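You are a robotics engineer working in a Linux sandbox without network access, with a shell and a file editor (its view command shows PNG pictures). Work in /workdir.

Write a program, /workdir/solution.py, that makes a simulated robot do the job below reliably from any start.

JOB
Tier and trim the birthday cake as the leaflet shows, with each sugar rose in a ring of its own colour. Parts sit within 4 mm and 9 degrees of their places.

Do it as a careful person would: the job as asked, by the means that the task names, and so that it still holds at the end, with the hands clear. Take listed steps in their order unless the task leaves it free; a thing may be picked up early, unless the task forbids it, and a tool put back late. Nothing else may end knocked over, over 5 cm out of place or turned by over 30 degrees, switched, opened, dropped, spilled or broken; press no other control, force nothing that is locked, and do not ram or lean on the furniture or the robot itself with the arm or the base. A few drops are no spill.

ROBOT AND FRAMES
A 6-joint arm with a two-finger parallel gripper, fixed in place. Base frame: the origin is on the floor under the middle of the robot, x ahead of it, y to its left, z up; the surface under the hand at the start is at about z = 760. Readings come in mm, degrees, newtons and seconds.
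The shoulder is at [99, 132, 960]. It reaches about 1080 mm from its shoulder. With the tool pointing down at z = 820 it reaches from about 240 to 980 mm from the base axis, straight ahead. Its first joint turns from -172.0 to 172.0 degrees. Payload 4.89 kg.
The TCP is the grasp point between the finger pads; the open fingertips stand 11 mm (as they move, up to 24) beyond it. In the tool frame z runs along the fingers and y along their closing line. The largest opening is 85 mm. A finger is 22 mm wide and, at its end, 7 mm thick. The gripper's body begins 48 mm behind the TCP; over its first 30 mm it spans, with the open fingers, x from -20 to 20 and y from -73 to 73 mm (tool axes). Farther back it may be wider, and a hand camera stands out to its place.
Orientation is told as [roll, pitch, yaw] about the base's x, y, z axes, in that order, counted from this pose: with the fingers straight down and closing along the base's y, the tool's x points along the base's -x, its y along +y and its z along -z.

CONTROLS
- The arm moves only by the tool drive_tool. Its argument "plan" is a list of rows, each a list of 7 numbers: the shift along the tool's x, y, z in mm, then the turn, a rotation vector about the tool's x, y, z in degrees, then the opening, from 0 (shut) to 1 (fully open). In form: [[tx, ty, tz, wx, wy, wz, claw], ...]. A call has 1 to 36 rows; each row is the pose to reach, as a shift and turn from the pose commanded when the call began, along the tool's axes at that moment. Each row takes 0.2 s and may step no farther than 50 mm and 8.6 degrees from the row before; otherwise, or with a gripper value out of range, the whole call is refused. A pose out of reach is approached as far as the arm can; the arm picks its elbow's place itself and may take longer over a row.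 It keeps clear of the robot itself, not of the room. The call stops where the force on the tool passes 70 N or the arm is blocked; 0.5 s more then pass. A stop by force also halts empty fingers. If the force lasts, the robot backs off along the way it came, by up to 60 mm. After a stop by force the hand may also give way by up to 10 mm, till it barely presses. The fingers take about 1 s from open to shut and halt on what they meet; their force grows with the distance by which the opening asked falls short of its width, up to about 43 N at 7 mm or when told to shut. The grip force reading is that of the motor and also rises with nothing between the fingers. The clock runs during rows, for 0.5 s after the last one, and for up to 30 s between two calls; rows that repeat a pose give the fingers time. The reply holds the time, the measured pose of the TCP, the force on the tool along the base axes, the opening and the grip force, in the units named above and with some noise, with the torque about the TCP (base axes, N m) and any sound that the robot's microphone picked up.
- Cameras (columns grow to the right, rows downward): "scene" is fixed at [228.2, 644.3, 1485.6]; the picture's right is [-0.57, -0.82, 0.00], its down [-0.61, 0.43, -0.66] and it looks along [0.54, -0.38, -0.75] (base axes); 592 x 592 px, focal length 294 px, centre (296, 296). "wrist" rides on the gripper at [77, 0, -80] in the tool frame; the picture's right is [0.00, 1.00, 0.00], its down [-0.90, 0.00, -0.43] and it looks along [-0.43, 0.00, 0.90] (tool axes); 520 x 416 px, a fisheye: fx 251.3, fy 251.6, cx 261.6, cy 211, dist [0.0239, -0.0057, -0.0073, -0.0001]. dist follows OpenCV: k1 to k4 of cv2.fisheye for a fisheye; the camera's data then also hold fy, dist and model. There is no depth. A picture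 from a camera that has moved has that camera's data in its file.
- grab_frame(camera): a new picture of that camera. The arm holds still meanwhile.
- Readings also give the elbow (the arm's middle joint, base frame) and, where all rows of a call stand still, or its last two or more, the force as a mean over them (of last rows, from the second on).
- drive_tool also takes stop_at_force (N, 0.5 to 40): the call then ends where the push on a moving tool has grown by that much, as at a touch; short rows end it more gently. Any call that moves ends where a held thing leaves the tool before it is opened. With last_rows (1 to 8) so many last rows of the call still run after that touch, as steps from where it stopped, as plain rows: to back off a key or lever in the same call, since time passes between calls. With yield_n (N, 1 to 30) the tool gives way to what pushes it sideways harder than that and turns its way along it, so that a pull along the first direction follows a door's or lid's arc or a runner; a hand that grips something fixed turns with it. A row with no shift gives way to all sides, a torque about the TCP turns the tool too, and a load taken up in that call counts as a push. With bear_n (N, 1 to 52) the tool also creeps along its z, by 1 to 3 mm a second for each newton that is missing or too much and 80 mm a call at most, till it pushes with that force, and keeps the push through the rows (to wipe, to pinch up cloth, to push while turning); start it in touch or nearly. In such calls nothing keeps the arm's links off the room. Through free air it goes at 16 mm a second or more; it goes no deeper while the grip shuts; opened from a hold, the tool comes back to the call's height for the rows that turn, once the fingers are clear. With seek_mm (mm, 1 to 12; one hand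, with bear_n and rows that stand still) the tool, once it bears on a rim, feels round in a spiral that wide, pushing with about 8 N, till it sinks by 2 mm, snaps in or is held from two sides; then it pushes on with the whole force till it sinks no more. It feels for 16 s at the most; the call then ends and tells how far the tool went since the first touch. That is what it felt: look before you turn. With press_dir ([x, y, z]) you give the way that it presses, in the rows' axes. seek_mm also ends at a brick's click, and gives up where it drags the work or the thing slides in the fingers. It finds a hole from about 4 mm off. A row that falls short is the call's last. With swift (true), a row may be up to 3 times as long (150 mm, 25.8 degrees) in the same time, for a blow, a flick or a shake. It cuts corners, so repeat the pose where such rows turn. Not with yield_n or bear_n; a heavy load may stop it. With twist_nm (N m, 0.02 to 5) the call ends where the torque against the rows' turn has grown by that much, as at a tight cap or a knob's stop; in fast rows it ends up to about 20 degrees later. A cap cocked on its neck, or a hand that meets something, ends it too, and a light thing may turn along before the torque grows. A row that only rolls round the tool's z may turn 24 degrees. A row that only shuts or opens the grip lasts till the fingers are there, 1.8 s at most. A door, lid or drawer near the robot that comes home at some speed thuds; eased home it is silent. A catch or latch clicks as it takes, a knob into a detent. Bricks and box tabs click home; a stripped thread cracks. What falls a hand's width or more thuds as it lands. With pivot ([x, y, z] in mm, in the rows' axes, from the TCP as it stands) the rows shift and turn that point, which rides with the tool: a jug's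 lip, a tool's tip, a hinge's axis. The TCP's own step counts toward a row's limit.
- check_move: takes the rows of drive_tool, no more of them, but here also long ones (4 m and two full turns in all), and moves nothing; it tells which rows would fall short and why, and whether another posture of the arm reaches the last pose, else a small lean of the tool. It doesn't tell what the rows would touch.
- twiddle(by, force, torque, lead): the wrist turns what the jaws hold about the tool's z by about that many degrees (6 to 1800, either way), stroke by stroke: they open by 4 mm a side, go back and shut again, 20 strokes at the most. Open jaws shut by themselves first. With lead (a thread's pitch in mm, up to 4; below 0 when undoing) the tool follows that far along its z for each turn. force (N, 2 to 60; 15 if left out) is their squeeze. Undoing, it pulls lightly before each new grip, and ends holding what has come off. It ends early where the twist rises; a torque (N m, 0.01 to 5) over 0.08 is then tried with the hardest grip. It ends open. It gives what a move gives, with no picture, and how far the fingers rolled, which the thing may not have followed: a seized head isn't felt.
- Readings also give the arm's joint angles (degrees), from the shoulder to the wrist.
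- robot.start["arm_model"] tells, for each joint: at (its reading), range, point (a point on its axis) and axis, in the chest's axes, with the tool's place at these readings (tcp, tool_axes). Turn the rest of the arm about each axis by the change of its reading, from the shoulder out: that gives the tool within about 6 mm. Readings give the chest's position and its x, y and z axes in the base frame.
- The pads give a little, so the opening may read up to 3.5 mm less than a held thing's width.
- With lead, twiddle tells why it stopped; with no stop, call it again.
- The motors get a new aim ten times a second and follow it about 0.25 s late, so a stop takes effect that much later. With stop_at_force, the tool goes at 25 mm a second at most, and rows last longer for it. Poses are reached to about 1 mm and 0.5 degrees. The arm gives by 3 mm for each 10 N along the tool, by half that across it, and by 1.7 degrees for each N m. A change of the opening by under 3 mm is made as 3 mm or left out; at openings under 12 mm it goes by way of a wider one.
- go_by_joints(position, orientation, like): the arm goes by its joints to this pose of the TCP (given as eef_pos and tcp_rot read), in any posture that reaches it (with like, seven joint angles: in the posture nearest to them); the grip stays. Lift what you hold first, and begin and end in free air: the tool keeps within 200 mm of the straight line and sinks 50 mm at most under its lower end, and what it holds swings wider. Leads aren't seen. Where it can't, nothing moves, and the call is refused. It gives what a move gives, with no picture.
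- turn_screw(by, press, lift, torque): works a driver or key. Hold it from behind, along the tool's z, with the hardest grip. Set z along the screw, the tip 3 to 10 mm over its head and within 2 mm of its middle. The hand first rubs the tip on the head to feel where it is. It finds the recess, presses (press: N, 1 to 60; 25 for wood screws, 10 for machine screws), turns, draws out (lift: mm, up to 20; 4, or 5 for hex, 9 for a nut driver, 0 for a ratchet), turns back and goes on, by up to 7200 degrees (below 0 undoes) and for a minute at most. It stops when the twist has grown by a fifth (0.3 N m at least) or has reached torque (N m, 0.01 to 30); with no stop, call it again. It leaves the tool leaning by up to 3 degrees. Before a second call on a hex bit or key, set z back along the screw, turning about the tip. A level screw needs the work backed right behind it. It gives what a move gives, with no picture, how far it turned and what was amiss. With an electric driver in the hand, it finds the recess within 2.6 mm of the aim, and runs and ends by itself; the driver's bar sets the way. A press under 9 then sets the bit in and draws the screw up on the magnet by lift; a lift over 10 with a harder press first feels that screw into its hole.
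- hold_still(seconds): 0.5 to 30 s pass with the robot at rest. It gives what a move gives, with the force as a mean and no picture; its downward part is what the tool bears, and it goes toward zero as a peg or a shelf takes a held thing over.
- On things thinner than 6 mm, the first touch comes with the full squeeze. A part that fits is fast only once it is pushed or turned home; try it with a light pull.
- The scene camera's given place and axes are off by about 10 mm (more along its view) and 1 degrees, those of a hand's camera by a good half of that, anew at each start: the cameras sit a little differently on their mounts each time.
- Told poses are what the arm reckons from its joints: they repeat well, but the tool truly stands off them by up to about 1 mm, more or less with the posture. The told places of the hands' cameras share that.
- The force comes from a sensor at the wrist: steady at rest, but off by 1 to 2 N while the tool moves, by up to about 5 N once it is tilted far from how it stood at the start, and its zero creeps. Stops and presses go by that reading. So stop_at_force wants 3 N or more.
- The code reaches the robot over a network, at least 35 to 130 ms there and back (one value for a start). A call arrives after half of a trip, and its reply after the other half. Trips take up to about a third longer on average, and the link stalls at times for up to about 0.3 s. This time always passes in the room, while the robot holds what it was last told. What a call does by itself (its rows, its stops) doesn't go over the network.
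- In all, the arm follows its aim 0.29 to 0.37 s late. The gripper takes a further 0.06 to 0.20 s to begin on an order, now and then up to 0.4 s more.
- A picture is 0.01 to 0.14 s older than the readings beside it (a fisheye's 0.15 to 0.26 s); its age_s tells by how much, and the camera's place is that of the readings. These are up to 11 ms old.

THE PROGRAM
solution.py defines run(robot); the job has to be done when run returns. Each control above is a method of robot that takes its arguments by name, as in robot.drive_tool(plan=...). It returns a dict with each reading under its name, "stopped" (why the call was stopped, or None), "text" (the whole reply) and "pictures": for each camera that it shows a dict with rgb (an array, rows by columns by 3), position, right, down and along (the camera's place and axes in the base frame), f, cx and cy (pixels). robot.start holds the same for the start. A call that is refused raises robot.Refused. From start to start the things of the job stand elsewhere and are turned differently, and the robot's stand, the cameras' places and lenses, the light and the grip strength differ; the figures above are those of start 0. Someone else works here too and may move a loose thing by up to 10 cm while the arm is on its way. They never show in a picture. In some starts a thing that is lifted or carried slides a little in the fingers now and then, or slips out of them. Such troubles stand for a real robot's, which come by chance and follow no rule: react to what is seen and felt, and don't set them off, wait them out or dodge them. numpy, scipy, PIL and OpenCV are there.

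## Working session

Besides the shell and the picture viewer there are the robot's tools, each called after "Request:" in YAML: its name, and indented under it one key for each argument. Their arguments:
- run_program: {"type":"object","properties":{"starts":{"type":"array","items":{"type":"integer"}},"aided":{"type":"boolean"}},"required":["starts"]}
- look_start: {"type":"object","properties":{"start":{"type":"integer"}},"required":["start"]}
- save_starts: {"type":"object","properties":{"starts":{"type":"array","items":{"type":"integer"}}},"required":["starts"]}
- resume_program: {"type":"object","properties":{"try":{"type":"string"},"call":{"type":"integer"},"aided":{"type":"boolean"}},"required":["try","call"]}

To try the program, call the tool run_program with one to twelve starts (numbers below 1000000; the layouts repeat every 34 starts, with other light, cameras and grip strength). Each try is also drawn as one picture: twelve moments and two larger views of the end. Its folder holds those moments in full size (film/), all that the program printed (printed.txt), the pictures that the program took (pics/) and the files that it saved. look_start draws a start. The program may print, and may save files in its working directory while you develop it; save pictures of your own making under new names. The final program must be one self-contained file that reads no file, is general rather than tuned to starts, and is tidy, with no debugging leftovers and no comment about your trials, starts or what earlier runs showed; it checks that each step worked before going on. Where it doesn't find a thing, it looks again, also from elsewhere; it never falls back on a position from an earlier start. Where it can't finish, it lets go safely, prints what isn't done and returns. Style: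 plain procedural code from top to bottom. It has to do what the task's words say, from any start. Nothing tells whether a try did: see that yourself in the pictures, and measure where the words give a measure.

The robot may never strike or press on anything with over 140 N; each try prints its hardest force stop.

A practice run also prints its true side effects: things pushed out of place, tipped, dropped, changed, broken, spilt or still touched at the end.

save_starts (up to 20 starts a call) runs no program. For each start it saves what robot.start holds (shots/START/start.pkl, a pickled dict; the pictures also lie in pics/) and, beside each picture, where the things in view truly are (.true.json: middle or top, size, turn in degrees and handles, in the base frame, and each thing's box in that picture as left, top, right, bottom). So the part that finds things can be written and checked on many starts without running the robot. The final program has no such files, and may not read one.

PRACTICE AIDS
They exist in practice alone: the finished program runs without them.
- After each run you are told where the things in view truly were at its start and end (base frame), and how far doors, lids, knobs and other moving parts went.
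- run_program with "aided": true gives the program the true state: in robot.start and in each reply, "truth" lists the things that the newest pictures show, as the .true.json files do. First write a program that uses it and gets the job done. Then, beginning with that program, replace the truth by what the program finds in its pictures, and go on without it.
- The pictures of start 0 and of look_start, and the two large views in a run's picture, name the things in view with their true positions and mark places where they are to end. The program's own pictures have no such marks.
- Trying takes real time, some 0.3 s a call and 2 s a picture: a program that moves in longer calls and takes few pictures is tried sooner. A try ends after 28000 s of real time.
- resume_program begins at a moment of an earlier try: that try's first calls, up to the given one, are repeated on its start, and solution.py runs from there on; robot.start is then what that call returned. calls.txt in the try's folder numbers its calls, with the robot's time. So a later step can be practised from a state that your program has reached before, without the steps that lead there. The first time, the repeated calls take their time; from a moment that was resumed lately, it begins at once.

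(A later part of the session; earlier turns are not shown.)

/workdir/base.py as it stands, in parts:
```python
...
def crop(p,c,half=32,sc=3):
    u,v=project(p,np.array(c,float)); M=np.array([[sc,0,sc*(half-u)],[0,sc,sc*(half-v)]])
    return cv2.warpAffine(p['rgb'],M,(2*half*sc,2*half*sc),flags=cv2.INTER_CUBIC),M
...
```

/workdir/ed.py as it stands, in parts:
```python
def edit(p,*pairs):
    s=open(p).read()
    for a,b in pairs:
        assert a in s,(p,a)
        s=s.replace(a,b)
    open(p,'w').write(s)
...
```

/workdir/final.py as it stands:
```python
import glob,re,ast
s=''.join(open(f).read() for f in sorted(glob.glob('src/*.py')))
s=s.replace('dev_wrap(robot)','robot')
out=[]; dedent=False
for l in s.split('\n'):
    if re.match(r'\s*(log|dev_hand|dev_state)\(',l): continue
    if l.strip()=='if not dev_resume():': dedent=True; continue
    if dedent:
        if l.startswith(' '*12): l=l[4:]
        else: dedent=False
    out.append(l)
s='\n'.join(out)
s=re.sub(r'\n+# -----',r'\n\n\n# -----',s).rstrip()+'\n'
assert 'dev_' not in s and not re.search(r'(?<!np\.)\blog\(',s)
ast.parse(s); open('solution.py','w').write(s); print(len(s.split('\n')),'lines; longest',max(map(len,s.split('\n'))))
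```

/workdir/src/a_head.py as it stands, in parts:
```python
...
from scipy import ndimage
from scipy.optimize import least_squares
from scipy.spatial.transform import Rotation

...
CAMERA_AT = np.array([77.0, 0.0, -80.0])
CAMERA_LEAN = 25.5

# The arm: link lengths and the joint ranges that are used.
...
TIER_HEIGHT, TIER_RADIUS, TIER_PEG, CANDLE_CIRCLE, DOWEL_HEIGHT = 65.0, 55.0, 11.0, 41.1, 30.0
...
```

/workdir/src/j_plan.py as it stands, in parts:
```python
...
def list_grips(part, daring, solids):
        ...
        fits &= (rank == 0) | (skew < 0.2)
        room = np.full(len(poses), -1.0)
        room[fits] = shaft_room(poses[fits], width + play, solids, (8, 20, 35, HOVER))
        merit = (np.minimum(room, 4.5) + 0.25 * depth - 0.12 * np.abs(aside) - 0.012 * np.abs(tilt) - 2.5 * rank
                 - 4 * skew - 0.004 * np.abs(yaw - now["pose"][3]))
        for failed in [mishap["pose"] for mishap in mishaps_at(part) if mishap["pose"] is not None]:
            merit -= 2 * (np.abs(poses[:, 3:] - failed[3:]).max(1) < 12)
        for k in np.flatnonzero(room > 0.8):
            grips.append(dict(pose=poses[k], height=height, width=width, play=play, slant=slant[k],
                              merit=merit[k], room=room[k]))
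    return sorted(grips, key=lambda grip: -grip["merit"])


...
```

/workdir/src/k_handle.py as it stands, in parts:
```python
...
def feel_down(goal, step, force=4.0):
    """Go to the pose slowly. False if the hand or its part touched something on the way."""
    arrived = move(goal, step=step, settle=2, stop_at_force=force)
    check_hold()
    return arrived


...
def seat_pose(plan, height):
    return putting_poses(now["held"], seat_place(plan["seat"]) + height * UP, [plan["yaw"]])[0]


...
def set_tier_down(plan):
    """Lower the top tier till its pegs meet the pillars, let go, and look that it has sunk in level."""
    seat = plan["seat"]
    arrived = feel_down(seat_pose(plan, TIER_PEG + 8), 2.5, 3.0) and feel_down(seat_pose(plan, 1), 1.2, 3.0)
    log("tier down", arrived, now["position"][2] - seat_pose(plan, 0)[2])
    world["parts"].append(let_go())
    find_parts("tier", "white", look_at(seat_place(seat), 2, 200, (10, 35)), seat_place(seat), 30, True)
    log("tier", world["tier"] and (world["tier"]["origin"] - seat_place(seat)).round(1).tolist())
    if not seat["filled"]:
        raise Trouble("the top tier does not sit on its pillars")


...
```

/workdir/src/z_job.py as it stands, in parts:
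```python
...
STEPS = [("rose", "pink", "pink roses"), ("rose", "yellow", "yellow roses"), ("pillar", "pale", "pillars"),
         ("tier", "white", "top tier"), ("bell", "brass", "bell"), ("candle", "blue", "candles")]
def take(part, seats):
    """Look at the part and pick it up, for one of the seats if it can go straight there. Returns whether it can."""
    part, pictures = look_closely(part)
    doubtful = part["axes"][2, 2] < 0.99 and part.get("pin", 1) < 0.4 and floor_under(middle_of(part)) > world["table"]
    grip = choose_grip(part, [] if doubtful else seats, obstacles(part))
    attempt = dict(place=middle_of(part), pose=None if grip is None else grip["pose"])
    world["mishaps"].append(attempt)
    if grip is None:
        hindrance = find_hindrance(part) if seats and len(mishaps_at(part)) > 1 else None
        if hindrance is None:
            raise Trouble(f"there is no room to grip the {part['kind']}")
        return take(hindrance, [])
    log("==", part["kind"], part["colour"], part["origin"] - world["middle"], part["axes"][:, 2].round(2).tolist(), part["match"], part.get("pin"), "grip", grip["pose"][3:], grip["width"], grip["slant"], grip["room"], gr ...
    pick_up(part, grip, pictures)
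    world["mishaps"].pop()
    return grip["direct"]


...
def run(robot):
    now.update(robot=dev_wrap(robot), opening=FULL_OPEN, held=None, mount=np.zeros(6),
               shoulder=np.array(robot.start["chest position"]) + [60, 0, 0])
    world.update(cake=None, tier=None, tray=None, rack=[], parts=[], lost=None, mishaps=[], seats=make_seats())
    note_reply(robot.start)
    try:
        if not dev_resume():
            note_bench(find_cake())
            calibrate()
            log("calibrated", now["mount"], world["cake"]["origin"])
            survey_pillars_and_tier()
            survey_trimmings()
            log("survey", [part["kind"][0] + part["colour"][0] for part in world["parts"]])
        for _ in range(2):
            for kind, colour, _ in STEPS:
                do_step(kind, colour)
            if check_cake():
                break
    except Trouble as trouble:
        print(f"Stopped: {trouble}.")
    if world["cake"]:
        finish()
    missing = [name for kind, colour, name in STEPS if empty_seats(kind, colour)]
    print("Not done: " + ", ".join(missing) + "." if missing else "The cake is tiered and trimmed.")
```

```bash
cd /workdir && cat > /tmp/e.py <<'EOF'
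from ed import *
edit('src/a_head.py',('from scipy.optimize import least_squares\n',''),('CAMERA_LEAN = 25.5\n',''))
edit('src/k_handle.py',('''    arrived = feel_down(seat_pose(plan, TIER_PEG + 8), 2.5, 3.0) and feel_down(seat_pose(plan, 1), 1.2, 3.0)
    log("tier down", arrived, ''','''    if feel_down(seat_pose(plan, TIER_PEG + 8), 2.5, 3.0):
        feel_down(seat_pose(plan, 1), 1.2, 3.0)
    log("tier down", '''))
edit('src/j_plan.py',('''            grips.append(dict(pose=poses[k], height=height, width=width, play=play, slant=slant[k],
                              merit=merit[k], room=room[k]))''','''            grips.append(dict(pose=poses[k], height=height, width=width, play=play, slant=slant[k], merit=merit[k]))'''))
edit('src/z_job.py',(' grip["room"],',''),('''            for kind, colour, _ in STEPS:
                do_step''','''            for kind, colour, name in STEPS:
                do_step''') if False else (' grip["direct"])\n    pick_up',' grip["direct"])\n    pick_up'))
EOF
python /tmp/e.py && python final.py && cp solution.py final_v1.py && md5sum solution.py && grep -n "^# ---" -B3 -A2 solution.py | head -30
```

```text
1648 lines; longest 120
07ed043d96b50c6a5070feab48788234  solution.py
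49-    """The hand camera cannot be brought to look at a place."""
50-
51-
52:# ---------------------------------------------------------------- geometry
53-
54-def unit(v):
--
98-    return np.stack(np.meshgrid(*values, indexing="ij"), -1).reshape(-1, len(values)).astype(float)
99-
100-
101:# ---------------------------------------------------------------- the robot's body
102-
103-def arm_posture(poses):
--
155-    return np.vstack([finger_balls(opening), body])
156-
157-
158:# ---------------------------------------------------------------- clearance
159-
160-def box(centre, half, axes):
--
219-    return room
220-
221-
222:# ---------------------------------------------------------------- moving
223-
224-def note_reply(reply, target=None):
--
291-    return np.array(pose, float) + [0, 0, by, 0, 0]
292-
```

Request:
run_program:
  starts: [24,25,26,27,28,29,30,31,32,33]

```text
start 24: the program ran to its end; ended at 1284 s after 681 calls; force stops 0; side effects: none; picture: runs/043_start24/film.png
truly, at the start (base frame, mm): bottom cake tier middle [706.0, 302.0, 803.0], turned -91.0 degrees; sugar rose middle [608.0, 94.0, 789.0], turned -91.0 degrees; sugar rose middle [568.0, -5.0, 777.0], turned -93.0 degrees; sugar rose middle [873.0, -45.0, 770.0], turned -83.0 degrees; sugar rose middle [714.0, -82.0, 784.0], turned 79.0 degrees; sugar rose middle [607.0, 40.0, 789.0], turned -91.0 degrees; sugar rose middle [568.0, -85.0, 784.0], turned -24.0 degrees; sugar rose middle [663.0, 94.0, 789.0], turned -91.0 degrees; sugar rose middle [662.0, -14.0, 789.0], turned -91.0 degrees; cake pillar middle [805.0, 675.0, 819.0], turned -91.0 degrees; cake pillar middle [804.0, 619.0, 819.0], turned -91.0 degrees; cake pillar middle [804.0, 563.0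, 819.0], turned -91.0 degrees; cake pillar middle [803.0, 507.0, 819.0], turned -91.0 degrees; top cake tier middle [595.0, 626.0, 812.0], turned -114.0 degrees; cake bell middle [742.0, 19.0, 789.0], turned 170.0 degrees; cake candle middle [798.0, 92.0, 807.0], turned -91.0 degrees
truly, at the end (base frame, mm): bottom cake tier middle [706.0, 302.0, 803.0], turned -91.0 degrees; sugar rose middle [769.0, 239.0, 846.0], turned -91.0 degrees; sugar rose middle [770.0, 366.0, 846.0], turned -133.0 degrees; sugar rose middle [642.0, 240.0, 846.0], turned -104.0 degrees; sugar rose middle [643.0, 368.0, 846.0], turned 81.0 degrees; sugar rose middle [796.0, 301.0, 846.0], turned -89.0 degrees; sugar rose middle [707.0, 393.0, 846.0], turned -28.0 degrees; sugar rose middle [616.0, 304.0, 846.0], turned -90.0 degrees; sugar rose middle [704.0, 213.0, 846.0], turned -90.0 degrees; cake pillar middle [673.0, 271.0, 849.0], turned -90.0 degrees; cake pillar middle [674.0, 335.0, 849.0], turned -90.0 degrees; cake pillar middle [738.0, 271.0, 849.0], turned -90.0 degrees; top cake tier middle [706.0, 301.0, 940.0], turned -91.0 degrees; cake bell middle [705.0, 302.0, 981.0], turned 171.0 degrees; cake candle middle [677.0, 273.0, 979.0], turned -62.0 degrees; cake candle middle [734.0, 331.0, 979.0], turned -149.0 degrees
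The cake is tiered and trimmed.

start 25: the program ran to its end; ended at 1329 s after 694 calls; force stops 0; side effects: none; picture: runs/043_start25/film.png
truly, at the start (base frame, mm): bottom cake tier middle [600.0, 195.0, 803.0], turned -91.0 degrees; sugar rose middle [499.0, -26.0, 789.0], turned -90.0 degrees; sugar rose middle [822.0, -53.0, 780.0], turned -35.0 degrees; sugar rose middle [555.0, -80.0, 789.0], turned -90.0 degrees; sugar rose middle [442.0, -131.0, 780.0], turned 146.0 degrees; sugar rose middle [459.0, -60.0, 777.0], turned 95.0 degrees; sugar rose middle [649.0, -150.0, 777.0], turned -163.0 degrees; sugar rose middle [554.0, -26.0, 789.0], turned -90.0 degrees; sugar rose middle [636.0, -172.0, 784.0], turned 107.0 degrees; cake pillar middle [699.0, 569.0, 819.0], turned -91.0 degrees; cake pillar middle [699.0, 513.0, 819.0], turned -91.0 degrees; cake pillar middle [698.0, 457.0, 819.0], turned -91.0 degrees; cake pillar middle [697.0, 401.0, 819.0], turned -91.0 degrees; top cake tier middle [555.0, 590.0, 812.0], turned 137.0 degrees; cake bell middle [623.0, -106.0, 789.0], turned -90.0 degrees; cake candle middle [689.0, -25.0, 807.0], turned -90.0 degrees
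truly, at the end (base frame, mm): bottom cake tier middle [600.0, 195.0, 803.0], turned -91.0 degrees; sugar rose middle [537.0, 262.0, 846.0], turned -75.0 degrees; sugar rose middle [662.0, 132.0, 846.0], turned -90.0 degrees; sugar rose middle [536.0, 134.0, 846.0], turned 146.0 degrees; sugar rose middle [598.0, 106.0, 846.0], turned -150.0 degrees; sugar rose middle [510.0, 198.0, 846.0], turned -90.0 degrees; sugar rose middle [689.0, 195.0, 846.0], turned -75.0 degrees; cake pillar middle [567.0, 165.0, 849.0], turned -90.0 degrees; cake pillar middle [631.0, 164.0, 849.0], turned -88.0 degrees; top cake tier middle [600.0, 198.0, 940.0], turned 89.0 degrees; cake bell middle [599.0, 197.0, 981.0], turned -90.0 degrees; cake candle middle [628.0, 168.0, 979.0], turned -86.0 degrees; cake candle middle [630.0, 226.0, 979.0], turned -121.0 degrees; cake candle middle [571.0, 170.0, 979.0], turned -62.0 degrees; cake candle middle [572.0, 228.0, 979.0], turned -85.0 degrees; decoration tray middle [595.0, -106.0, 775.0], turned -90.0 degrees
The cake is tiered and trimmed.

start 26: the program ran to its end; ended at 1235 s after 639 calls; force stops 0; side effects: none; picture: runs/043_start26/film.png
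truly, at the start (base frame, mm): bottom cake tier middle [670.0, 266.0, 803.0], turned -91.0 degrees; sugar rose middle [573.0, 59.0, 789.0], turned -91.0 degrees; sugar rose middle [515.0, -89.0, 776.0], turned -141.0 degrees; sugar rose middle [627.0, 4.0, 789.0], turned -91.0 degrees; sugar rose middle [834.0, -45.0, 780.0], turned 100.0 degrees; sugar rose middle [818.0, 26.0, 780.0], turned 102.0 degrees; sugar rose middle [862.0, -122.0, 780.0], turned 33.0 degrees; sugar rose middle [628.0, 58.0, 789.0], turned -91.0 degrees; sugar rose middle [506.0, -99.0, 773.0], turned 143.0 degrees; cake pillar middle [770.0, 640.0, 819.0], turned -91.0 degrees; cake pillar middle [769.0, 584.0, 819.0], turned -91.0 degrees; cake pillar middle [768.0, 528.0, 819.0], turned -91.0 degrees; cake pillar middle [768.0, 472.0, 819.0], turned -91.0 degrees; top cake tier middle [579.0, 585.0, 812.0], turned 172.0 degrees; cake bell middle [694.0, -108.0, 789.0], turned 51.0 degrees; cake candle middle [763.0, 57.0, 807.0], turned -91.0 degrees
truly, at the end (base frame, mm): bottom cake tier middle [670.0, 266.0, 803.0], turned -91.0 degrees; sugar rose middle [735.0, 331.0, 846.0], turned -105.0 degrees; sugar rose middle [607.0, 331.0, 846.0], turned -30.0 degrees; sugar rose middle [733.0, 203.0, 846.0], turned -91.0 degrees; sugar rose middle [606.0, 204.0, 846.0], turned 99.0 degrees; sugar rose middle [669.0, 177.0, 846.0], turned 105.0 degrees; sugar rose middle [580.0, 269.0, 846.0], turned 40.0 degrees; sugar rose middle [671.0, 357.0, 846.0], turned -90.0 degrees; sugar rose middle [761.0, 266.0, 846.0], turned -164.0 degrees; cake pillar middle [639.0, 300.0, 849.0], turned -90.0 degrees; cake pillar middle [702.0, 234.0, 849.0], turned -90.0 degrees; cake pillar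 middle [638.0, 235.0, 849.0], turned -90.0 degrees; top cake tier middle [670.0, 268.0, 940.0], turned 89.0 degrees; cake bell middle [670.0, 267.0, 981.0], turned 49.0 degrees; cake candle middle [641.0, 238.0, 979.0], turned -74.0 degrees; cake candle middle [698.0, 238.0, 979.0], turned 173.0 degrees
The cake is tiered and trimmed.

start 27: the program ran to its end; ended at 1190 s after 637 calls; force stops 0; side effects: none; picture: runs/043_start27/film.png
truly, at the start (base frame, mm): bottom cake tier middle [741.0, 266.0, 803.0], turned -91.0 degrees; sugar rose middle [644.0, 59.0, 789.0], turned -91.0 degrees; sugar rose middle [603.0, 32.0, 777.0], turned -98.0 degrees; sugar rose middle [698.0, 4.0, 789.0], turned -91.0 degrees; sugar rose middle [884.0, -31.0, 780.0], turned -6.0 degrees; sugar rose middle [643.0, 5.0, 789.0], turned -91.0 degrees; sugar rose middle [604.0, -89.0, 784.0], turned -154.0 degrees; sugar rose middle [699.0, 58.0, 789.0], turned -91.0 degrees; sugar rose middle [920.0, -115.0, 780.0], turned 173.0 degrees; cake pillar middle [841.0, 639.0, 819.0], turned -91.0 degrees; cake pillar middle [840.0, 583.0, 819.0], turned -91.0 degrees; cake pillar middle [839.0, 527.0, 819.0], turned -91.0 degrees; cake pillar middle [838.0, 471.0, 819.0], turned -91.0 degrees; top cake tier middle [685.0, 625.0, 812.0], turned -120.0 degrees; cake bell middle [762.0, -63.0, 789.0], turned 42.0 degrees; cake candle middle [833.0, 56.0, 807.0], turned -91.0 degrees
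truly, at the end (base frame, mm): bottom cake tier middle [741.0, 266.0, 803.0], turned -91.0 degrees; sugar rose middle [676.0, 205.0, 846.0], turned -90.0 degrees; sugar rose middle [678.0, 332.0, 846.0], turned 180.0 degrees; sugar rose middle [804.0, 202.0, 846.0], turned -92.0 degrees; sugar rose middle [739.0, 177.0, 846.0], turned -91.0 degrees; sugar rose middle [650.0, 268.0, 846.0], turned -155.0 degrees; sugar rose middle [832.0, 266.0, 846.0], turned 164.0 degrees; cake pillar middle [709.0, 300.0, 849.0], turned -89.0 degrees; cake pillar middle [708.0, 236.0, 849.0], turned -90.0 degrees; cake pillar middle [773.0, 235.0, 849.0], turned -91.0 degrees; top cake tier middle [741.0, 267.0, 940.0], turned -91.0 degrees; cake bell middle [740.0, 268.0, 981.0], turned 36.0 degrees; cake candle middle [711.0, 297.0, 979.0], turned -89.0 degrees; cake candle middle [770.0, 296.0, 979.0], turned -46.0 degrees; cake candle middle [711.0, 239.0, 979.0], turned -75.0 degrees; cake candle middle [769.0, 238.0, 979.0], turned -95.0 degrees
The cake is tiered and trimmed.

start 28: the program ran to its end; ended at 1255 s after 653 calls; force stops 0; side effects: none; picture: runs/043_start28/film.png
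truly, at the start (base frame, mm): bottom cake tier middle [706.0, 302.0, 803.0], turned -91.0 degrees; sugar rose middle [608.0, 94.0, 789.0], turned -91.0 degrees; sugar rose middle [607.0, -14.0, 789.0], turned -91.0 degrees; sugar rose middle [569.0, 69.0, 784.0], turned 134.0 degrees; sugar rose middle [752.0, -46.0, 784.0], turned 153.0 degrees; sugar rose middle [945.0, 23.0, 780.0], turned -64.0 degrees; sugar rose middle [542.0, -87.0, 780.0], turned 137.0 degrees; sugar rose middle [663.0, 94.0, 789.0], turned -91.0 degrees; sugar rose middle [856.0, -14.0, 780.0], turned 22.0 degrees; cake pillar middle [805.0, 675.0, 819.0], turned -91.0 degrees; cake pillar middle [804.0, 619.0, 819.0], turned -91.0 degrees; cake pillar middle [804.0, 563.0, 819.0], turned -91.0 degrees; cake pillar middle [803.0, 507.0, 819.0], turned -91.0 degrees; top cake tier middle [664.0, 572.0, 812.0], turned -91.0 degrees; cake bell middle [730.0, 12.0, 789.0], turned -91.0 degrees; cake candle middle [798.0, 92.0, 807.0], turned -91.0 degrees
truly, at the end (base frame, mm): bottom cake tier middle [706.0, 302.0, 803.0], turned -91.0 degrees; sugar rose middle [768.0, 238.0, 846.0], turned -90.0 degrees; sugar rose middle [770.0, 366.0, 846.0], turned -91.0 degrees; sugar rose middle [643.0, 368.0, 846.0], turned 134.0 degrees; sugar rose middle [640.0, 240.0, 846.0], turned 163.0 degrees; sugar rose middle [704.0, 213.0, 846.0], turned 151.0 degrees; sugar rose middle [615.0, 305.0, 846.0], turned 136.0 degrees; sugar rose middle [795.0, 302.0, 846.0], turned -91.0 degrees; sugar rose middle [707.0, 393.0, 846.0], turned 16.0 degrees; cake pillar middle [738.0, 335.0, 849.0], turned -89.0 degrees; cake pillar middle [674.0, 336.0, 849.0], turned -89.0 degrees; cake pillar middle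 [673.0, 271.0, 849.0], turned -91.0 degrees; cake pillar middle [737.0, 270.0, 849.0], turned -94.0 degrees; top cake tier middle [705.0, 302.0, 940.0], turned -91.0 degrees; cake bell middle [705.0, 302.0, 981.0], turned -91.0 degrees; cake candle middle [677.0, 331.0, 979.0], turned -108.0 degrees
The cake is tiered and trimmed.

start 29: the program ran to its end; ended at 1284 s after 655 calls; force stops 0; side effects: none; picture: runs/043_start29/film.png
truly, at the start (base frame, mm): bottom cake tier middle [635.0, 301.0, 803.0], turned -91.0 degrees; sugar rose middle [539.0, 96.0, 789.0], turned -92.0 degrees; sugar rose middle [535.0, -12.0, 789.0], turned -92.0 degrees; sugar rose middle [592.0, 40.0, 789.0], turned -92.0 degrees; sugar rose middle [498.0, 45.0, 777.0], turned -67.0 degrees; sugar rose middle [643.0, -60.0, 784.0], turned -87.0 degrees; sugar rose middle [487.0, -67.0, 775.0], turned 108.0 degrees; sugar rose middle [594.0, 94.0, 789.0], turned -92.0 degrees; sugar rose middle [823.0, -18.0, 780.0], turned 9.0 degrees; cake pillar middle [734.0, 675.0, 819.0], turned -91.0 degrees; cake pillar middle [734.0, 619.0, 819.0], turned -91.0 degrees; cake pillar middle [733.0, 563.0, 819.0], turned -91.0 degrees; cake pillar middle [732.0, 507.0, 819.0], turned -91.0 degrees; top cake tier middle [561.0, 637.0, 812.0], turned -110.0 degrees; cake bell middle [659.0, 10.0, 789.0], turned -92.0 degrees; cake candle middle [729.0, 88.0, 807.0], turned -92.0 degrees
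truly, at the end (base frame, mm): bottom cake tier middle [635.0, 301.0, 803.0], turned -91.0 degrees; sugar rose middle [572.0, 367.0, 846.0], turned -90.0 degrees; sugar rose middle [571.0, 240.0, 846.0], turned -90.0 degrees; sugar rose middle [698.0, 239.0, 846.0], turned -90.0 degrees; sugar rose middle [698.0, 365.0, 846.0], turned -30.0 degrees; sugar rose middle [633.0, 213.0, 846.0], turned -90.0 degrees; sugar rose middle [545.0, 305.0, 846.0], turned 15.0 degrees; sugar rose middle [635.0, 393.0, 846.0], turned -94.0 degrees; sugar rose middle [726.0, 301.0, 846.0], turned 14.0 degrees; cake pillar middle [603.0, 335.0, 849.0], turned -89.0 degrees; cake pillar middle [667.0, 271.0, 849.0], turned -92.0 degrees; cake pillar middle [602.0, 271.0, 849.0], turned -89.0 degrees; top cake tier middle [635.0, 302.0, 940.0], turned -91.0 degrees; cake bell middle [635.0, 303.0, 981.0], turned -75.0 degrees; cake candle middle [665.0, 332.0, 979.0], turned -152.0 degrees; cake candle middle [606.0, 275.0, 979.0], turned -63.0 degrees
The cake is tiered and trimmed.

start 30: the program ran to its end; ended at 1184 s after 636 calls; force stops 0; side effects: none; picture: runs/043_start30/film.png
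truly, at the start (base frame, mm): bottom cake tier middle [600.0, 266.0, 803.0], turned -91.0 degrees; sugar rose middle [502.0, 59.0, 789.0], turned -91.0 degrees; sugar rose middle [456.0, -101.0, 792.0], turned -93.0 degrees; sugar rose middle [745.0, -154.0, 780.0], turned 86.0 degrees; sugar rose middle [641.0, -16.0, 784.0], turned -36.0 degrees; sugar rose middle [449.0, 18.0, 780.0], turned -179.0 degrees; sugar rose middle [595.0, -112.0, 784.0], turned -98.0 degrees; sugar rose middle [557.0, 58.0, 789.0], turned -91.0 degrees; sugar rose middle [730.0, -11.0, 784.0], turned 135.0 degrees; cake pillar middle [699.0, 640.0, 819.0], turned -91.0 degrees; cake pillar middle [698.0, 584.0, 819.0], turned -91.0 degrees; cake pillar middle [698.0, 528.0, 819.0], turned -91.0 degrees; cake pillar middle [697.0, 472.0, 819.0], turned -91.0 degrees; top cake tier middle [558.0, 537.0, 812.0], turned -91.0 degrees; cake bell middle [795.0, -41.0, 785.0], turned 13.0 degrees; cake candle middle [692.0, 57.0, 807.0], turned -91.0 degrees
truly, at the end (base frame, mm): bottom cake tier middle [599.0, 266.0, 803.0], turned -91.0 degrees; sugar rose middle [536.0, 206.0, 846.0], turned -91.0 degrees; sugar rose middle [662.0, 203.0, 846.0], turned -96.0 degrees; sugar rose middle [663.0, 331.0, 846.0], turned -120.0 degrees; sugar rose middle [538.0, 333.0, 846.0], turned -37.0 degrees; sugar rose middle [510.0, 270.0, 846.0], turned -172.0 degrees; sugar rose middle [600.0, 358.0, 846.0], turned -100.0 degrees; sugar rose middle [690.0, 267.0, 846.0], turned -89.0 degrees; sugar rose middle [599.0, 178.0, 846.0], turned 134.0 degrees; cake pillar middle [567.0, 300.0, 849.0], turned -90.0 degrees; cake pillar middle [567.0, 236.0, 849.0], turned -105.0 degrees; cake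 pillar middle [631.0, 235.0, 849.0], turned -90.0 degrees; top cake tier middle [599.0, 267.0, 940.0], turned -90.0 degrees; cake bell middle [599.0, 268.0, 981.0], turned 14.0 degrees; cake candle middle [628.0, 239.0, 979.0], turned -119.0 degrees; cake candle middle [571.0, 239.0, 979.0], turned -87.0 degrees
The cake is tiered and trimmed.

start 31: the program ran to its end; ended at 1191 s after 634 calls; force stops 0; side effects: none; picture: runs/043_start31/film.png
truly, at the start (base frame, mm): bottom cake tier middle [776.0, 302.0, 803.0], turned -91.0 degrees; sugar rose middle [679.0, 94.0, 789.0], turned -91.0 degrees; sugar rose middle [678.0, -14.0, 789.0], turned -91.0 degrees; sugar rose middle [834.0, -50.0, 784.0], turned -44.0 degrees; sugar rose middle [914.0, 4.0, 775.0], turned -102.0 degrees; sugar rose middle [678.0, 40.0, 789.0], turned -91.0 degrees; sugar rose middle [638.0, -82.0, 784.0], turned 131.0 degrees; sugar rose middle [734.0, 94.0, 789.0], turned -91.0 degrees; sugar rose middle [796.0, -80.0, 784.0], turned -9.0 degrees; cake pillar middle [876.0, 675.0, 819.0], turned -91.0 degrees; cake pillar middle [875.0, 619.0, 819.0], turned -91.0 degrees; cake pillar middle [874.0, 563.0, 819.0], turned -91.0 degrees; cake pillar middle [874.0, 507.0, 819.0], turned -91.0 degrees; top cake tier middle [697.0, 630.0, 812.0], turned 113.0 degrees; cake bell middle [966.0, -24.0, 785.0], turned -88.0 degrees; cake candle middle [869.0, 92.0, 807.0], turned -91.0 degrees
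truly, at the end (base frame, mm): bottom cake tier middle [776.0, 302.0, 803.0], turned -91.0 degrees; sugar rose middle [841.0, 367.0, 846.0], turned -91.0 degrees; sugar rose middle [712.0, 240.0, 846.0], turned -90.0 degrees; sugar rose middle [838.0, 238.0, 846.0], turned -45.0 degrees; sugar rose middle [713.0, 367.0, 846.0], turned -15.0 degrees; sugar rose middle [778.0, 393.0, 846.0], turned -90.0 degrees; sugar rose middle [775.0, 213.0, 846.0], turned 135.0 degrees; sugar rose middle [867.0, 302.0, 846.0], turned -106.0 degrees; sugar rose middle [687.0, 305.0, 846.0], turned -17.0 degrees; cake pillar middle [744.0, 335.0, 849.0], turned -91.0 degrees; cake pillar middle [744.0, 271.0, 849.0], turned -92.0 degrees; cake pillar middle [809.0, 271.0, 849.0], turned -91.0 degrees; top cake tier middle [777.0, 304.0, 940.0], turned 90.0 degrees; cake bell middle [777.0, 303.0, 981.0], turned -79.0 degrees; cake candle middle [749.0, 332.0, 979.0], turned -90.0 degrees; cake candle middle [748.0, 275.0, 979.0], turned -88.0 degrees
The cake is tiered and trimmed.

start 32: the program ran to its end; ended at 1264 s after 681 calls; force stops 0; side effects: none; picture: runs/043_start32/film.png
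truly, at the start (base frame, mm): bottom cake tier middle [706.0, 231.0, 803.0], turned -91.0 degrees; sugar rose middle [611.0, 19.0, 789.0], turned -93.0 degrees; sugar rose middle [762.0, -67.0, 784.0], turned 122.0 degrees; sugar rose middle [663.0, -38.0, 789.0], turned -93.0 degrees; sugar rose middle [737.0, -126.0, 784.0], turned -156.0 degrees; sugar rose middle [538.0, -33.0, 773.0], turned -174.0 degrees; sugar rose middle [516.0, -101.0, 780.0], turned -38.0 degrees; sugar rose middle [666.0, 16.0, 789.0], turned -93.0 degrees; sugar rose middle [741.0, -85.0, 784.0], turned -11.0 degrees; cake pillar middle [805.0, 604.0, 819.0], turned -91.0 degrees; cake pillar middle [804.0, 548.0, 819.0], turned -91.0 degrees; cake pillar middle [804.0, 492.0, 819.0], turned -91.0 degrees; cake pillar middle [803.0, 436.0, 819.0], turned -91.0 degrees; top cake tier middle [680.0, 625.0, 812.0], turned 40.0 degrees; cake bell middle [871.0, -128.0, 785.0], turned 163.0 degrees; cake candle middle [801.0, 8.0, 807.0], turned -93.0 degrees
truly, at the end (base frame, mm): bottom cake tier middle [706.0, 231.0, 803.0], turned -91.0 degrees; sugar rose middle [642.0, 296.0, 846.0], turned -94.0 degrees; sugar rose middle [768.0, 167.0, 846.0], turned 123.0 degrees; sugar rose middle [641.0, 170.0, 846.0], turned -93.0 degrees; sugar rose middle [770.0, 295.0, 846.0], turned -159.0 degrees; sugar rose middle [615.0, 233.0, 846.0], turned -105.0 degrees; sugar rose middle [705.0, 142.0, 846.0], turned -57.0 degrees; sugar rose middle [707.0, 323.0, 846.0], turned -91.0 degrees; sugar rose middle [796.0, 230.0, 846.0], turned -32.0 degrees; cake pillar middle [673.0, 264.0, 849.0], turned -91.0 degrees; cake pillar middle [673.0, 201.0, 849.0], turned -90.0 degrees; cake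 pillar middle [737.0, 200.0, 849.0], turned -90.0 degrees; top cake tier middle [706.0, 232.0, 940.0], turned -1.0 degrees; cake bell middle [705.0, 232.0, 981.0], turned 165.0 degrees; cake candle middle [734.0, 261.0, 979.0], turned -125.0 degrees; cake candle middle [675.0, 204.0, 979.0], turned -107.0 degrees
Setback: the rose is not where it was.
The cake is tiered and trimmed.

start 33: the program ran to its end; ended at 1217 s after 631 calls; force stops 0; side effects: none; picture: runs/043_start33/film.png
truly, at the start (base frame, mm): bottom cake tier middle [635.0, 231.0, 803.0], turned -91.0 degrees; sugar rose middle [541.0, 13.0, 789.0], turned -89.0 degrees; sugar rose middle [491.0, -93.0, 774.0], turned -61.0 degrees; sugar rose middle [482.0, -17.0, 780.0], turned 63.0 degrees; sugar rose middle [785.0, -131.0, 780.0], turned -13.0 degrees; sugar rose middle [542.0, -41.0, 789.0], turned -89.0 degrees; sugar rose middle [786.0, -61.0, 780.0], turned -131.0 degrees; sugar rose middle [596.0, 14.0, 789.0], turned -89.0 degrees; sugar rose middle [663.0, -152.0, 784.0], turned -130.0 degrees; cake pillar middle [735.0, 604.0, 819.0], turned -91.0 degrees; cake pillar middle [734.0, 548.0, 819.0], turned -91.0 degrees; cake pillar middle [733.0, 492.0, 819.0], turned -91.0 degrees; cake pillar middle [732.0, 436.0, 819.0], turned -91.0 degrees; top cake tier middle [525.0, 569.0, 812.0], turned 63.0 degrees; cake bell middle [656.0, -89.0, 789.0], turned 40.0 degrees; cake candle middle [731.0, 17.0, 807.0], turned -89.0 degrees
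truly, at the end (base frame, mm): bottom cake tier middle [635.0, 231.0, 803.0], turned -91.0 degrees; sugar rose middle [700.0, 294.0, 846.0], turned -90.0 degrees; sugar rose middle [571.0, 295.0, 846.0], turned -75.0 degrees; sugar rose middle [571.0, 169.0, 846.0], turned 60.0 degrees; sugar rose middle [699.0, 167.0, 846.0], turned -13.0 degrees; sugar rose middle [546.0, 234.0, 846.0], turned -88.0 degrees; sugar rose middle [636.0, 322.0, 846.0], turned -136.0 degrees; sugar rose middle [726.0, 231.0, 846.0], turned -90.0 degrees; sugar rose middle [633.0, 143.0, 846.0], turned -133.0 degrees; cake pillar middle [667.0, 265.0, 849.0], turned -90.0 degrees; cake pillar middle [666.0, 199.0, 849.0], turned -91.0 degrees; cake pillar middle [604.0, 265.0, 849.0], turned -90.0 degrees; cake pillar middle [603.0, 200.0, 849.0], turned -90.0 degrees; top cake tier middle [636.0, 232.0, 940.0], turned -1.0 degrees; cake bell middle [635.0, 232.0, 981.0], turned 37.0 degrees; cake candle middle [663.0, 204.0, 979.0], turned -118.0 degrees
Setback: the bell has been moved.
The cake is tiered and trimmed.
```

```bash
cd /workdir && md5sum solution.py final_v1.py && wc -l solution.py && ls runs | tail -15 && ls runs/043_start24 && ls runs/043_start24/film runs/043_start24/pics | tail -30
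```

```text
07ed043d96b50c6a5070feab48788234  solution.py
07ed043d96b50c6a5070feab48788234  final_v1.py
1647 solution.py
042_start185
042_start186
042_start188
042_start190
042_start192
043_start24
043_start25
043_start26
043_start27
043_start28
043_start29
043_start30
043_start31
043_start32
043_start33
calls.txt
film
film.png
pics
printed.txt
solution.py
657_wrist.json
657_wrist.png
674_wrist.json
674_wrist.png
676_wrist.json
676_wrist.png
678_wrist.json
678_wrist.png
680_wrist.json
680_wrist.png
686_wrist.json
686_wrist.png
688_wrist.json
688_wrist.png
689_wrist.json
689_wrist.png
701_wrist.json
701_wrist.png
711_wrist.json
711_wrist.png
729_wrist.json
729_wrist.png
732_wrist.json
732_wrist.png
734_wrist.json
734_wrist.png
736_wrist.json
736_wrist.png
738_wrist.json
738_wrist.png
```

View /workdir/runs/043_start24/film.png

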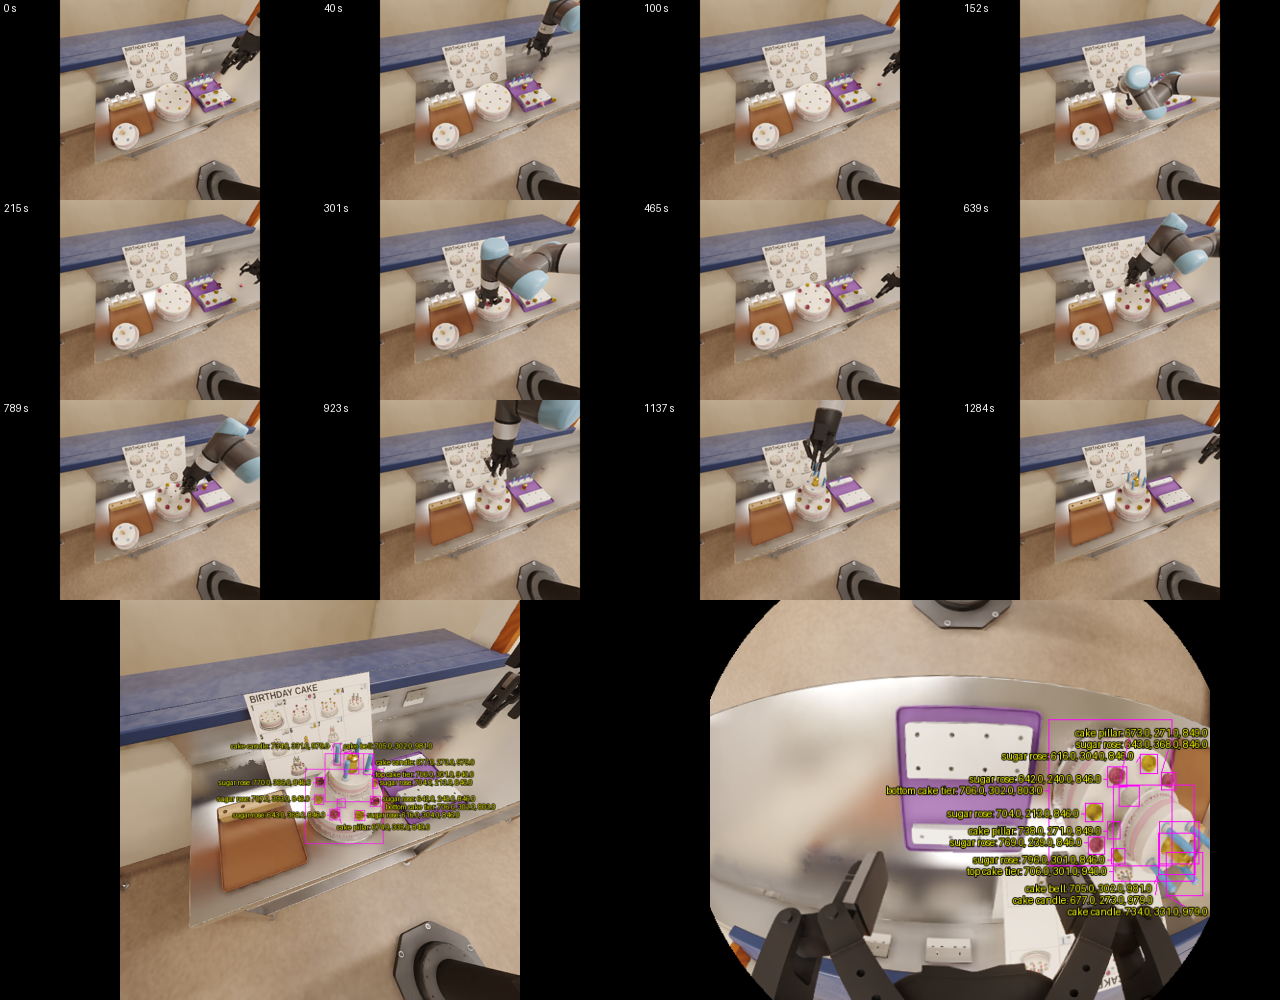

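```bash
cd /workdir && ls runs/043_start24/film; for s in 24 25 26 27 28 29 30 31 32 33; do echo $s $(ls runs/043_start$s/film | tail -4) '|' $(ls runs/043_start$s/pics/*.png | tail -6 | xargs -n1 basename); done; cat runs/043_start24/printed.txt | tail -20; tail -15 runs/043_start24/calls.txt | cut -c1-160
```

```text
00_0s.png
01_40s.png
02_100s.png
03_152s.png
04_215s.png
05_301s.png
06_465s.png
07_639s.png
08_789s.png
09_923s.png
10_1137s.png
11_1284s.png
24 08_789s.png 09_923s.png 10_1137s.png 11_1284s.png | 711_wrist.png 729_wrist.png 732_wrist.png 734_wrist.png 736_wrist.png 738_wrist.png
25 08_811s.png 09_952s.png 10_1171s.png 11_1329s.png | 726_wrist.png 744_wrist.png 746_wrist.png 748_wrist.png 750_wrist.png 752_wrist.png
26 08_783s.png 09_916s.png 10_1073s.png 11_1235s.png | 669_wrist.png 687_wrist.png 689_wrist.png 691_wrist.png 693_wrist.png 695_wrist.png
27 08_760s.png 09_891s.png 10_1044s.png 11_1190s.png | 667_wrist.png 685_wrist.png 687_wrist.png 689_wrist.png 691_wrist.png 693_wrist.png
28 08_776s.png 09_910s.png 10_1126s.png 11_1255s.png | 685_wrist.png 702_wrist.png 704_wrist.png 706_wrist.png 708_wrist.png 711_wrist.png
29 08_797s.png 09_938s.png 10_1101s.png 11_1284s.png | 685_wrist.png 702_wrist.png 704_wrist.png 706_wrist.png 708_wrist.png 711_wrist.png
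30 08_750s.png 09_879s.png 10_1030s.png 11_1184s.png | 666_wrist.png 684_wrist.png 686_wrist.png 688_wrist.png 690_wrist.png 692_wrist.png
31 08_766s.png 09_895s.png 10_1049s.png 11_1191s.png | 663_wrist.png 681_wrist.png 683_wrist.png 685_wrist.png 687_wrist.png 689_wrist.png
32 08_784s.png 09_920s.png 10_1140s.png 11_1264s.png | 713_wrist.png 730_wrist.png 732_wrist.png 734_wrist.png 736_wrist.png 739_wrist.png
33 08_746s.png 09_921s.png 10_1079s.png 11_1217s.png | 662_wrist.png 679_wrist.png 682_wrist.png 684_wrist.png 686_wrist.png 688_wrist.png
The cake is tiered and trimmed.
667 1255.4 s drive_tool
668 1257.1 s drive_tool
669 1259.4 s drive_tool
670 1264.0 s drive_tool
671 1264.0 s grab_frame
672 1265.8 s drive_tool
673 1265.9 s grab_frame
674 1269.6 s drive_tool
675 1269.7 s grab_frame
676 1273.4 s drive_tool
677 1273.5 s grab_frame
678 1277.4 s drive_tool
679 1277.4 s grab_frame
680 1282.6 s drive_tool
681 1284.3 s drive_tool
```

```bash
cd /workdir && grep -n "^def " solution.py | head -120; sed -n '/^def run/,$p' solution.py
```

```text
54:def unit(v):
59:def heading(angle):
65:def bearing(v):
69:def wrap(angle, period=360.0):
73:def angle_between(a, b):
77:def turn_z(angle):
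81:def across(axis):
87:def hand_axes(pose):
96:def grid(*values):
103:def arm_posture(poses):
130:def finger_reach(opening):
135:def finger_balls(opening):
150:def hand_balls(opening):
160:def box(centre, half, axes):
164:def rod(start, end, radius):
168:def drum(top, radius, height):
172:def distance_to(solid, points):
187:def gap(poses, balls, solids, limit=40.0):
193:def ball_gap(points, radii, solids, limit):
204:def clearance(poses, opening, solids, load=None, limit=40.0, reserve=3.0):
224:def note_reply(reply, target=None):
240:def steps_along(start, end, step, turn=8.0):
249:def send(poses, **options):
272:def move(*waypoints, step=45.0, settle=2, **options):
282:def set_fingers(opening):
290:def raised(pose, by):
296:def take_picture():
304:def camera_pose(picture, mount=None):
311:def lens_factor(picture, angle):
316:def project(picture, points, mount=None):
326:def sample(image, pixels):
335:def free_view(picture):
357:def ramp(value):
361:def balanced(picture):
368:def colour_map(picture, colour):
385:def lathe(profile, centre=0.0):
391:def placed(body, points):
395:def shifted(body, change, frame):
402:def find_edges(picture, body, span):
429:def edge_misses(picture, body, edges, mount=None):
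434:def solve(misses, guess, tolerance):
444:def outline_match(pictures, body):
450:def colour_cover(picture, body):
461:def has_moved(picture, body):
467:def fit_body(body, pictures, slack, spans=(6, 3, 2), frame=np.eye(3)):
482:def top_view(pictures, colour, centre, half, step, quorum=1):
489:def vote(pictures, colour, points, quorum):
499:def find_pattern(pictures, body, half, turns):
554:def make_part(kind, colour, origin, axis=UP):
563:def middle_of(part):
567:def make_cake(origin):
574:def make_tier(origin):
580:def make_seats():
597:def empty_seats(kind, colour):
601:def seat_place(seat):
605:def seated_part(seat):
609:def bench_solids(middle):
621:def part_solids(part):
628:def part_balls(part):
639:def fixtures():
652:def obstacles(*skip):
665:def find_blobs(pictures, colour, centre, half, heights, blur):
679:def pin_evidence(pictures, head, ways):
696:def settled(kind, axis, middle):
708:def fit_rose(pictures, colour, head):
726:def floor_under(point, margin=0.0):
735:def in_the_open(part):
740:def find_trimmings(pictures, centre, half, floor):
756:def find_tray(pictures, centre):
769:def find_pillars(pictures, centre, half, base):
782:def find_tier(pictures, centre, half, level):
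789:def side_view(kind):
796:def side_match(pictures, kind, colour, middles, axes):
815:def side_guesses(picture, kind, colour, centre, half):
841:def fit_side(pictures, kind, colour, middles, axes):
854:def find_fallen(pictures, kind, colour, centre, half, floor):
874:def load_balls():
878:def routes(start, goal):
899:def travel(goal, step=45.0, settle=3):
922:def look_at(target, count=1, distance=210.0, slants=(0, 20, 40), earlier=()):
956:def find_cake():
973:def note_bench(cake):
979:def calibrate():
1001:def with_marks(name, body):
1013:def locate(name, pictures):
1024:def note_parts(found, pictures, kinds):
1051:def shows_outline(part):
1056:def find_parts(kind, colour, pictures, centre, half, anywhere):
1074:def survey_trimmings():
1087:def survey_pillars_and_tier():
1102:def search(kind, colour):
1120:def look_closely(part):
1150:def forget(part):
1154:def mishaps_at(part):
1159:def loose(kind, colour):
1170:def turns_of(yaw, period):
1176:def shaft_room(poses, opening, solids, heights):
1187:def list_grips(part, daring, solids):
1228:def in_tool(part, position, axes):
1233:def in_base(held, position, axes):
1237:def putting_poses(held, place, yaws, lean=0.0):
1245:def plan_seating(held, width, seats, solids):
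1263:def plan_laying(held, width, solids, widely):
1290:def choose_grip(part, seats, solids):
1316:def find_hindrance(part):
1326:def is_holding():
1336:def check_hold():
1342:def feel_down(goal, step, force=4.0):
1349:def squeeze_dowel():
1359:def pick_up(part, grip, pictures):
1388:def let_go():
1397:def lay_down():
1409:def carrying_step():
1413:def seat_pose(plan, height):
1417:def approach_seat(seats):
1439:def note_slide():
1463:def feel_into_seat(plan, shift):
1491:def insert(plan):
1503:def check_seat(seat):
1519:def set_tier_down(plan):
def run(robot):
    now.update(robot=robot, opening=FULL_OPEN, held=None, mount=np.zeros(6),
               shoulder=np.array(robot.start["chest position"]) + [60, 0, 0])
    world.update(cake=None, tier=None, tray=None, rack=[], parts=[], lost=None, mishaps=[], seats=make_seats())
    note_reply(robot.start)
    try:
        note_bench(find_cake())
        calibrate()
        survey_pillars_and_tier()
        survey_trimmings()
        for _ in range(2):
            for kind, colour, _ in STEPS:
                do_step(kind, colour)
            if check_cake():
                break
    except Trouble as trouble:
        print(f"Stopped: {trouble}.")
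    if world["cake"]:
        finish()
    missing = [name for kind, colour, name in STEPS if empty_seats(kind, colour)]
    print("Not done: " + ", ".join(missing) + "." if missing else "The cake is tiered and trimmed.")
```

```bash
cd /workdir && cat > endsheet.py <<'E'
import glob,sys
from PIL import Image,ImageDraw
def sheet(starts,name):
    W=390;H=312
    out=Image.new('RGB',(W*4,H*len(starts)))
    for r,s in enumerate(starts):
        p=sorted(glob.glob(f'runs/043_start{s}/pics/*_wrist.png'))[-4:]
        for c,f in enumerate(p):
            im=Image.open(f).convert('RGB').crop((110,60,410,300)).resize((W,H),Image.LANCZOS)
            ImageDraw.Draw(im).text((4,4),f'{s} {f.split("/")[-1]}',fill=(255,0,0))
            out.paste(im,(c*W,r*H))
    out.save(name)
sheet([24,25,26,27],'end_a.png');sheet([28,29,30],'end_b.png');sheet([31,32,33],'end_c.png')
E
python endsheet.py
```

```text
(no output)
```

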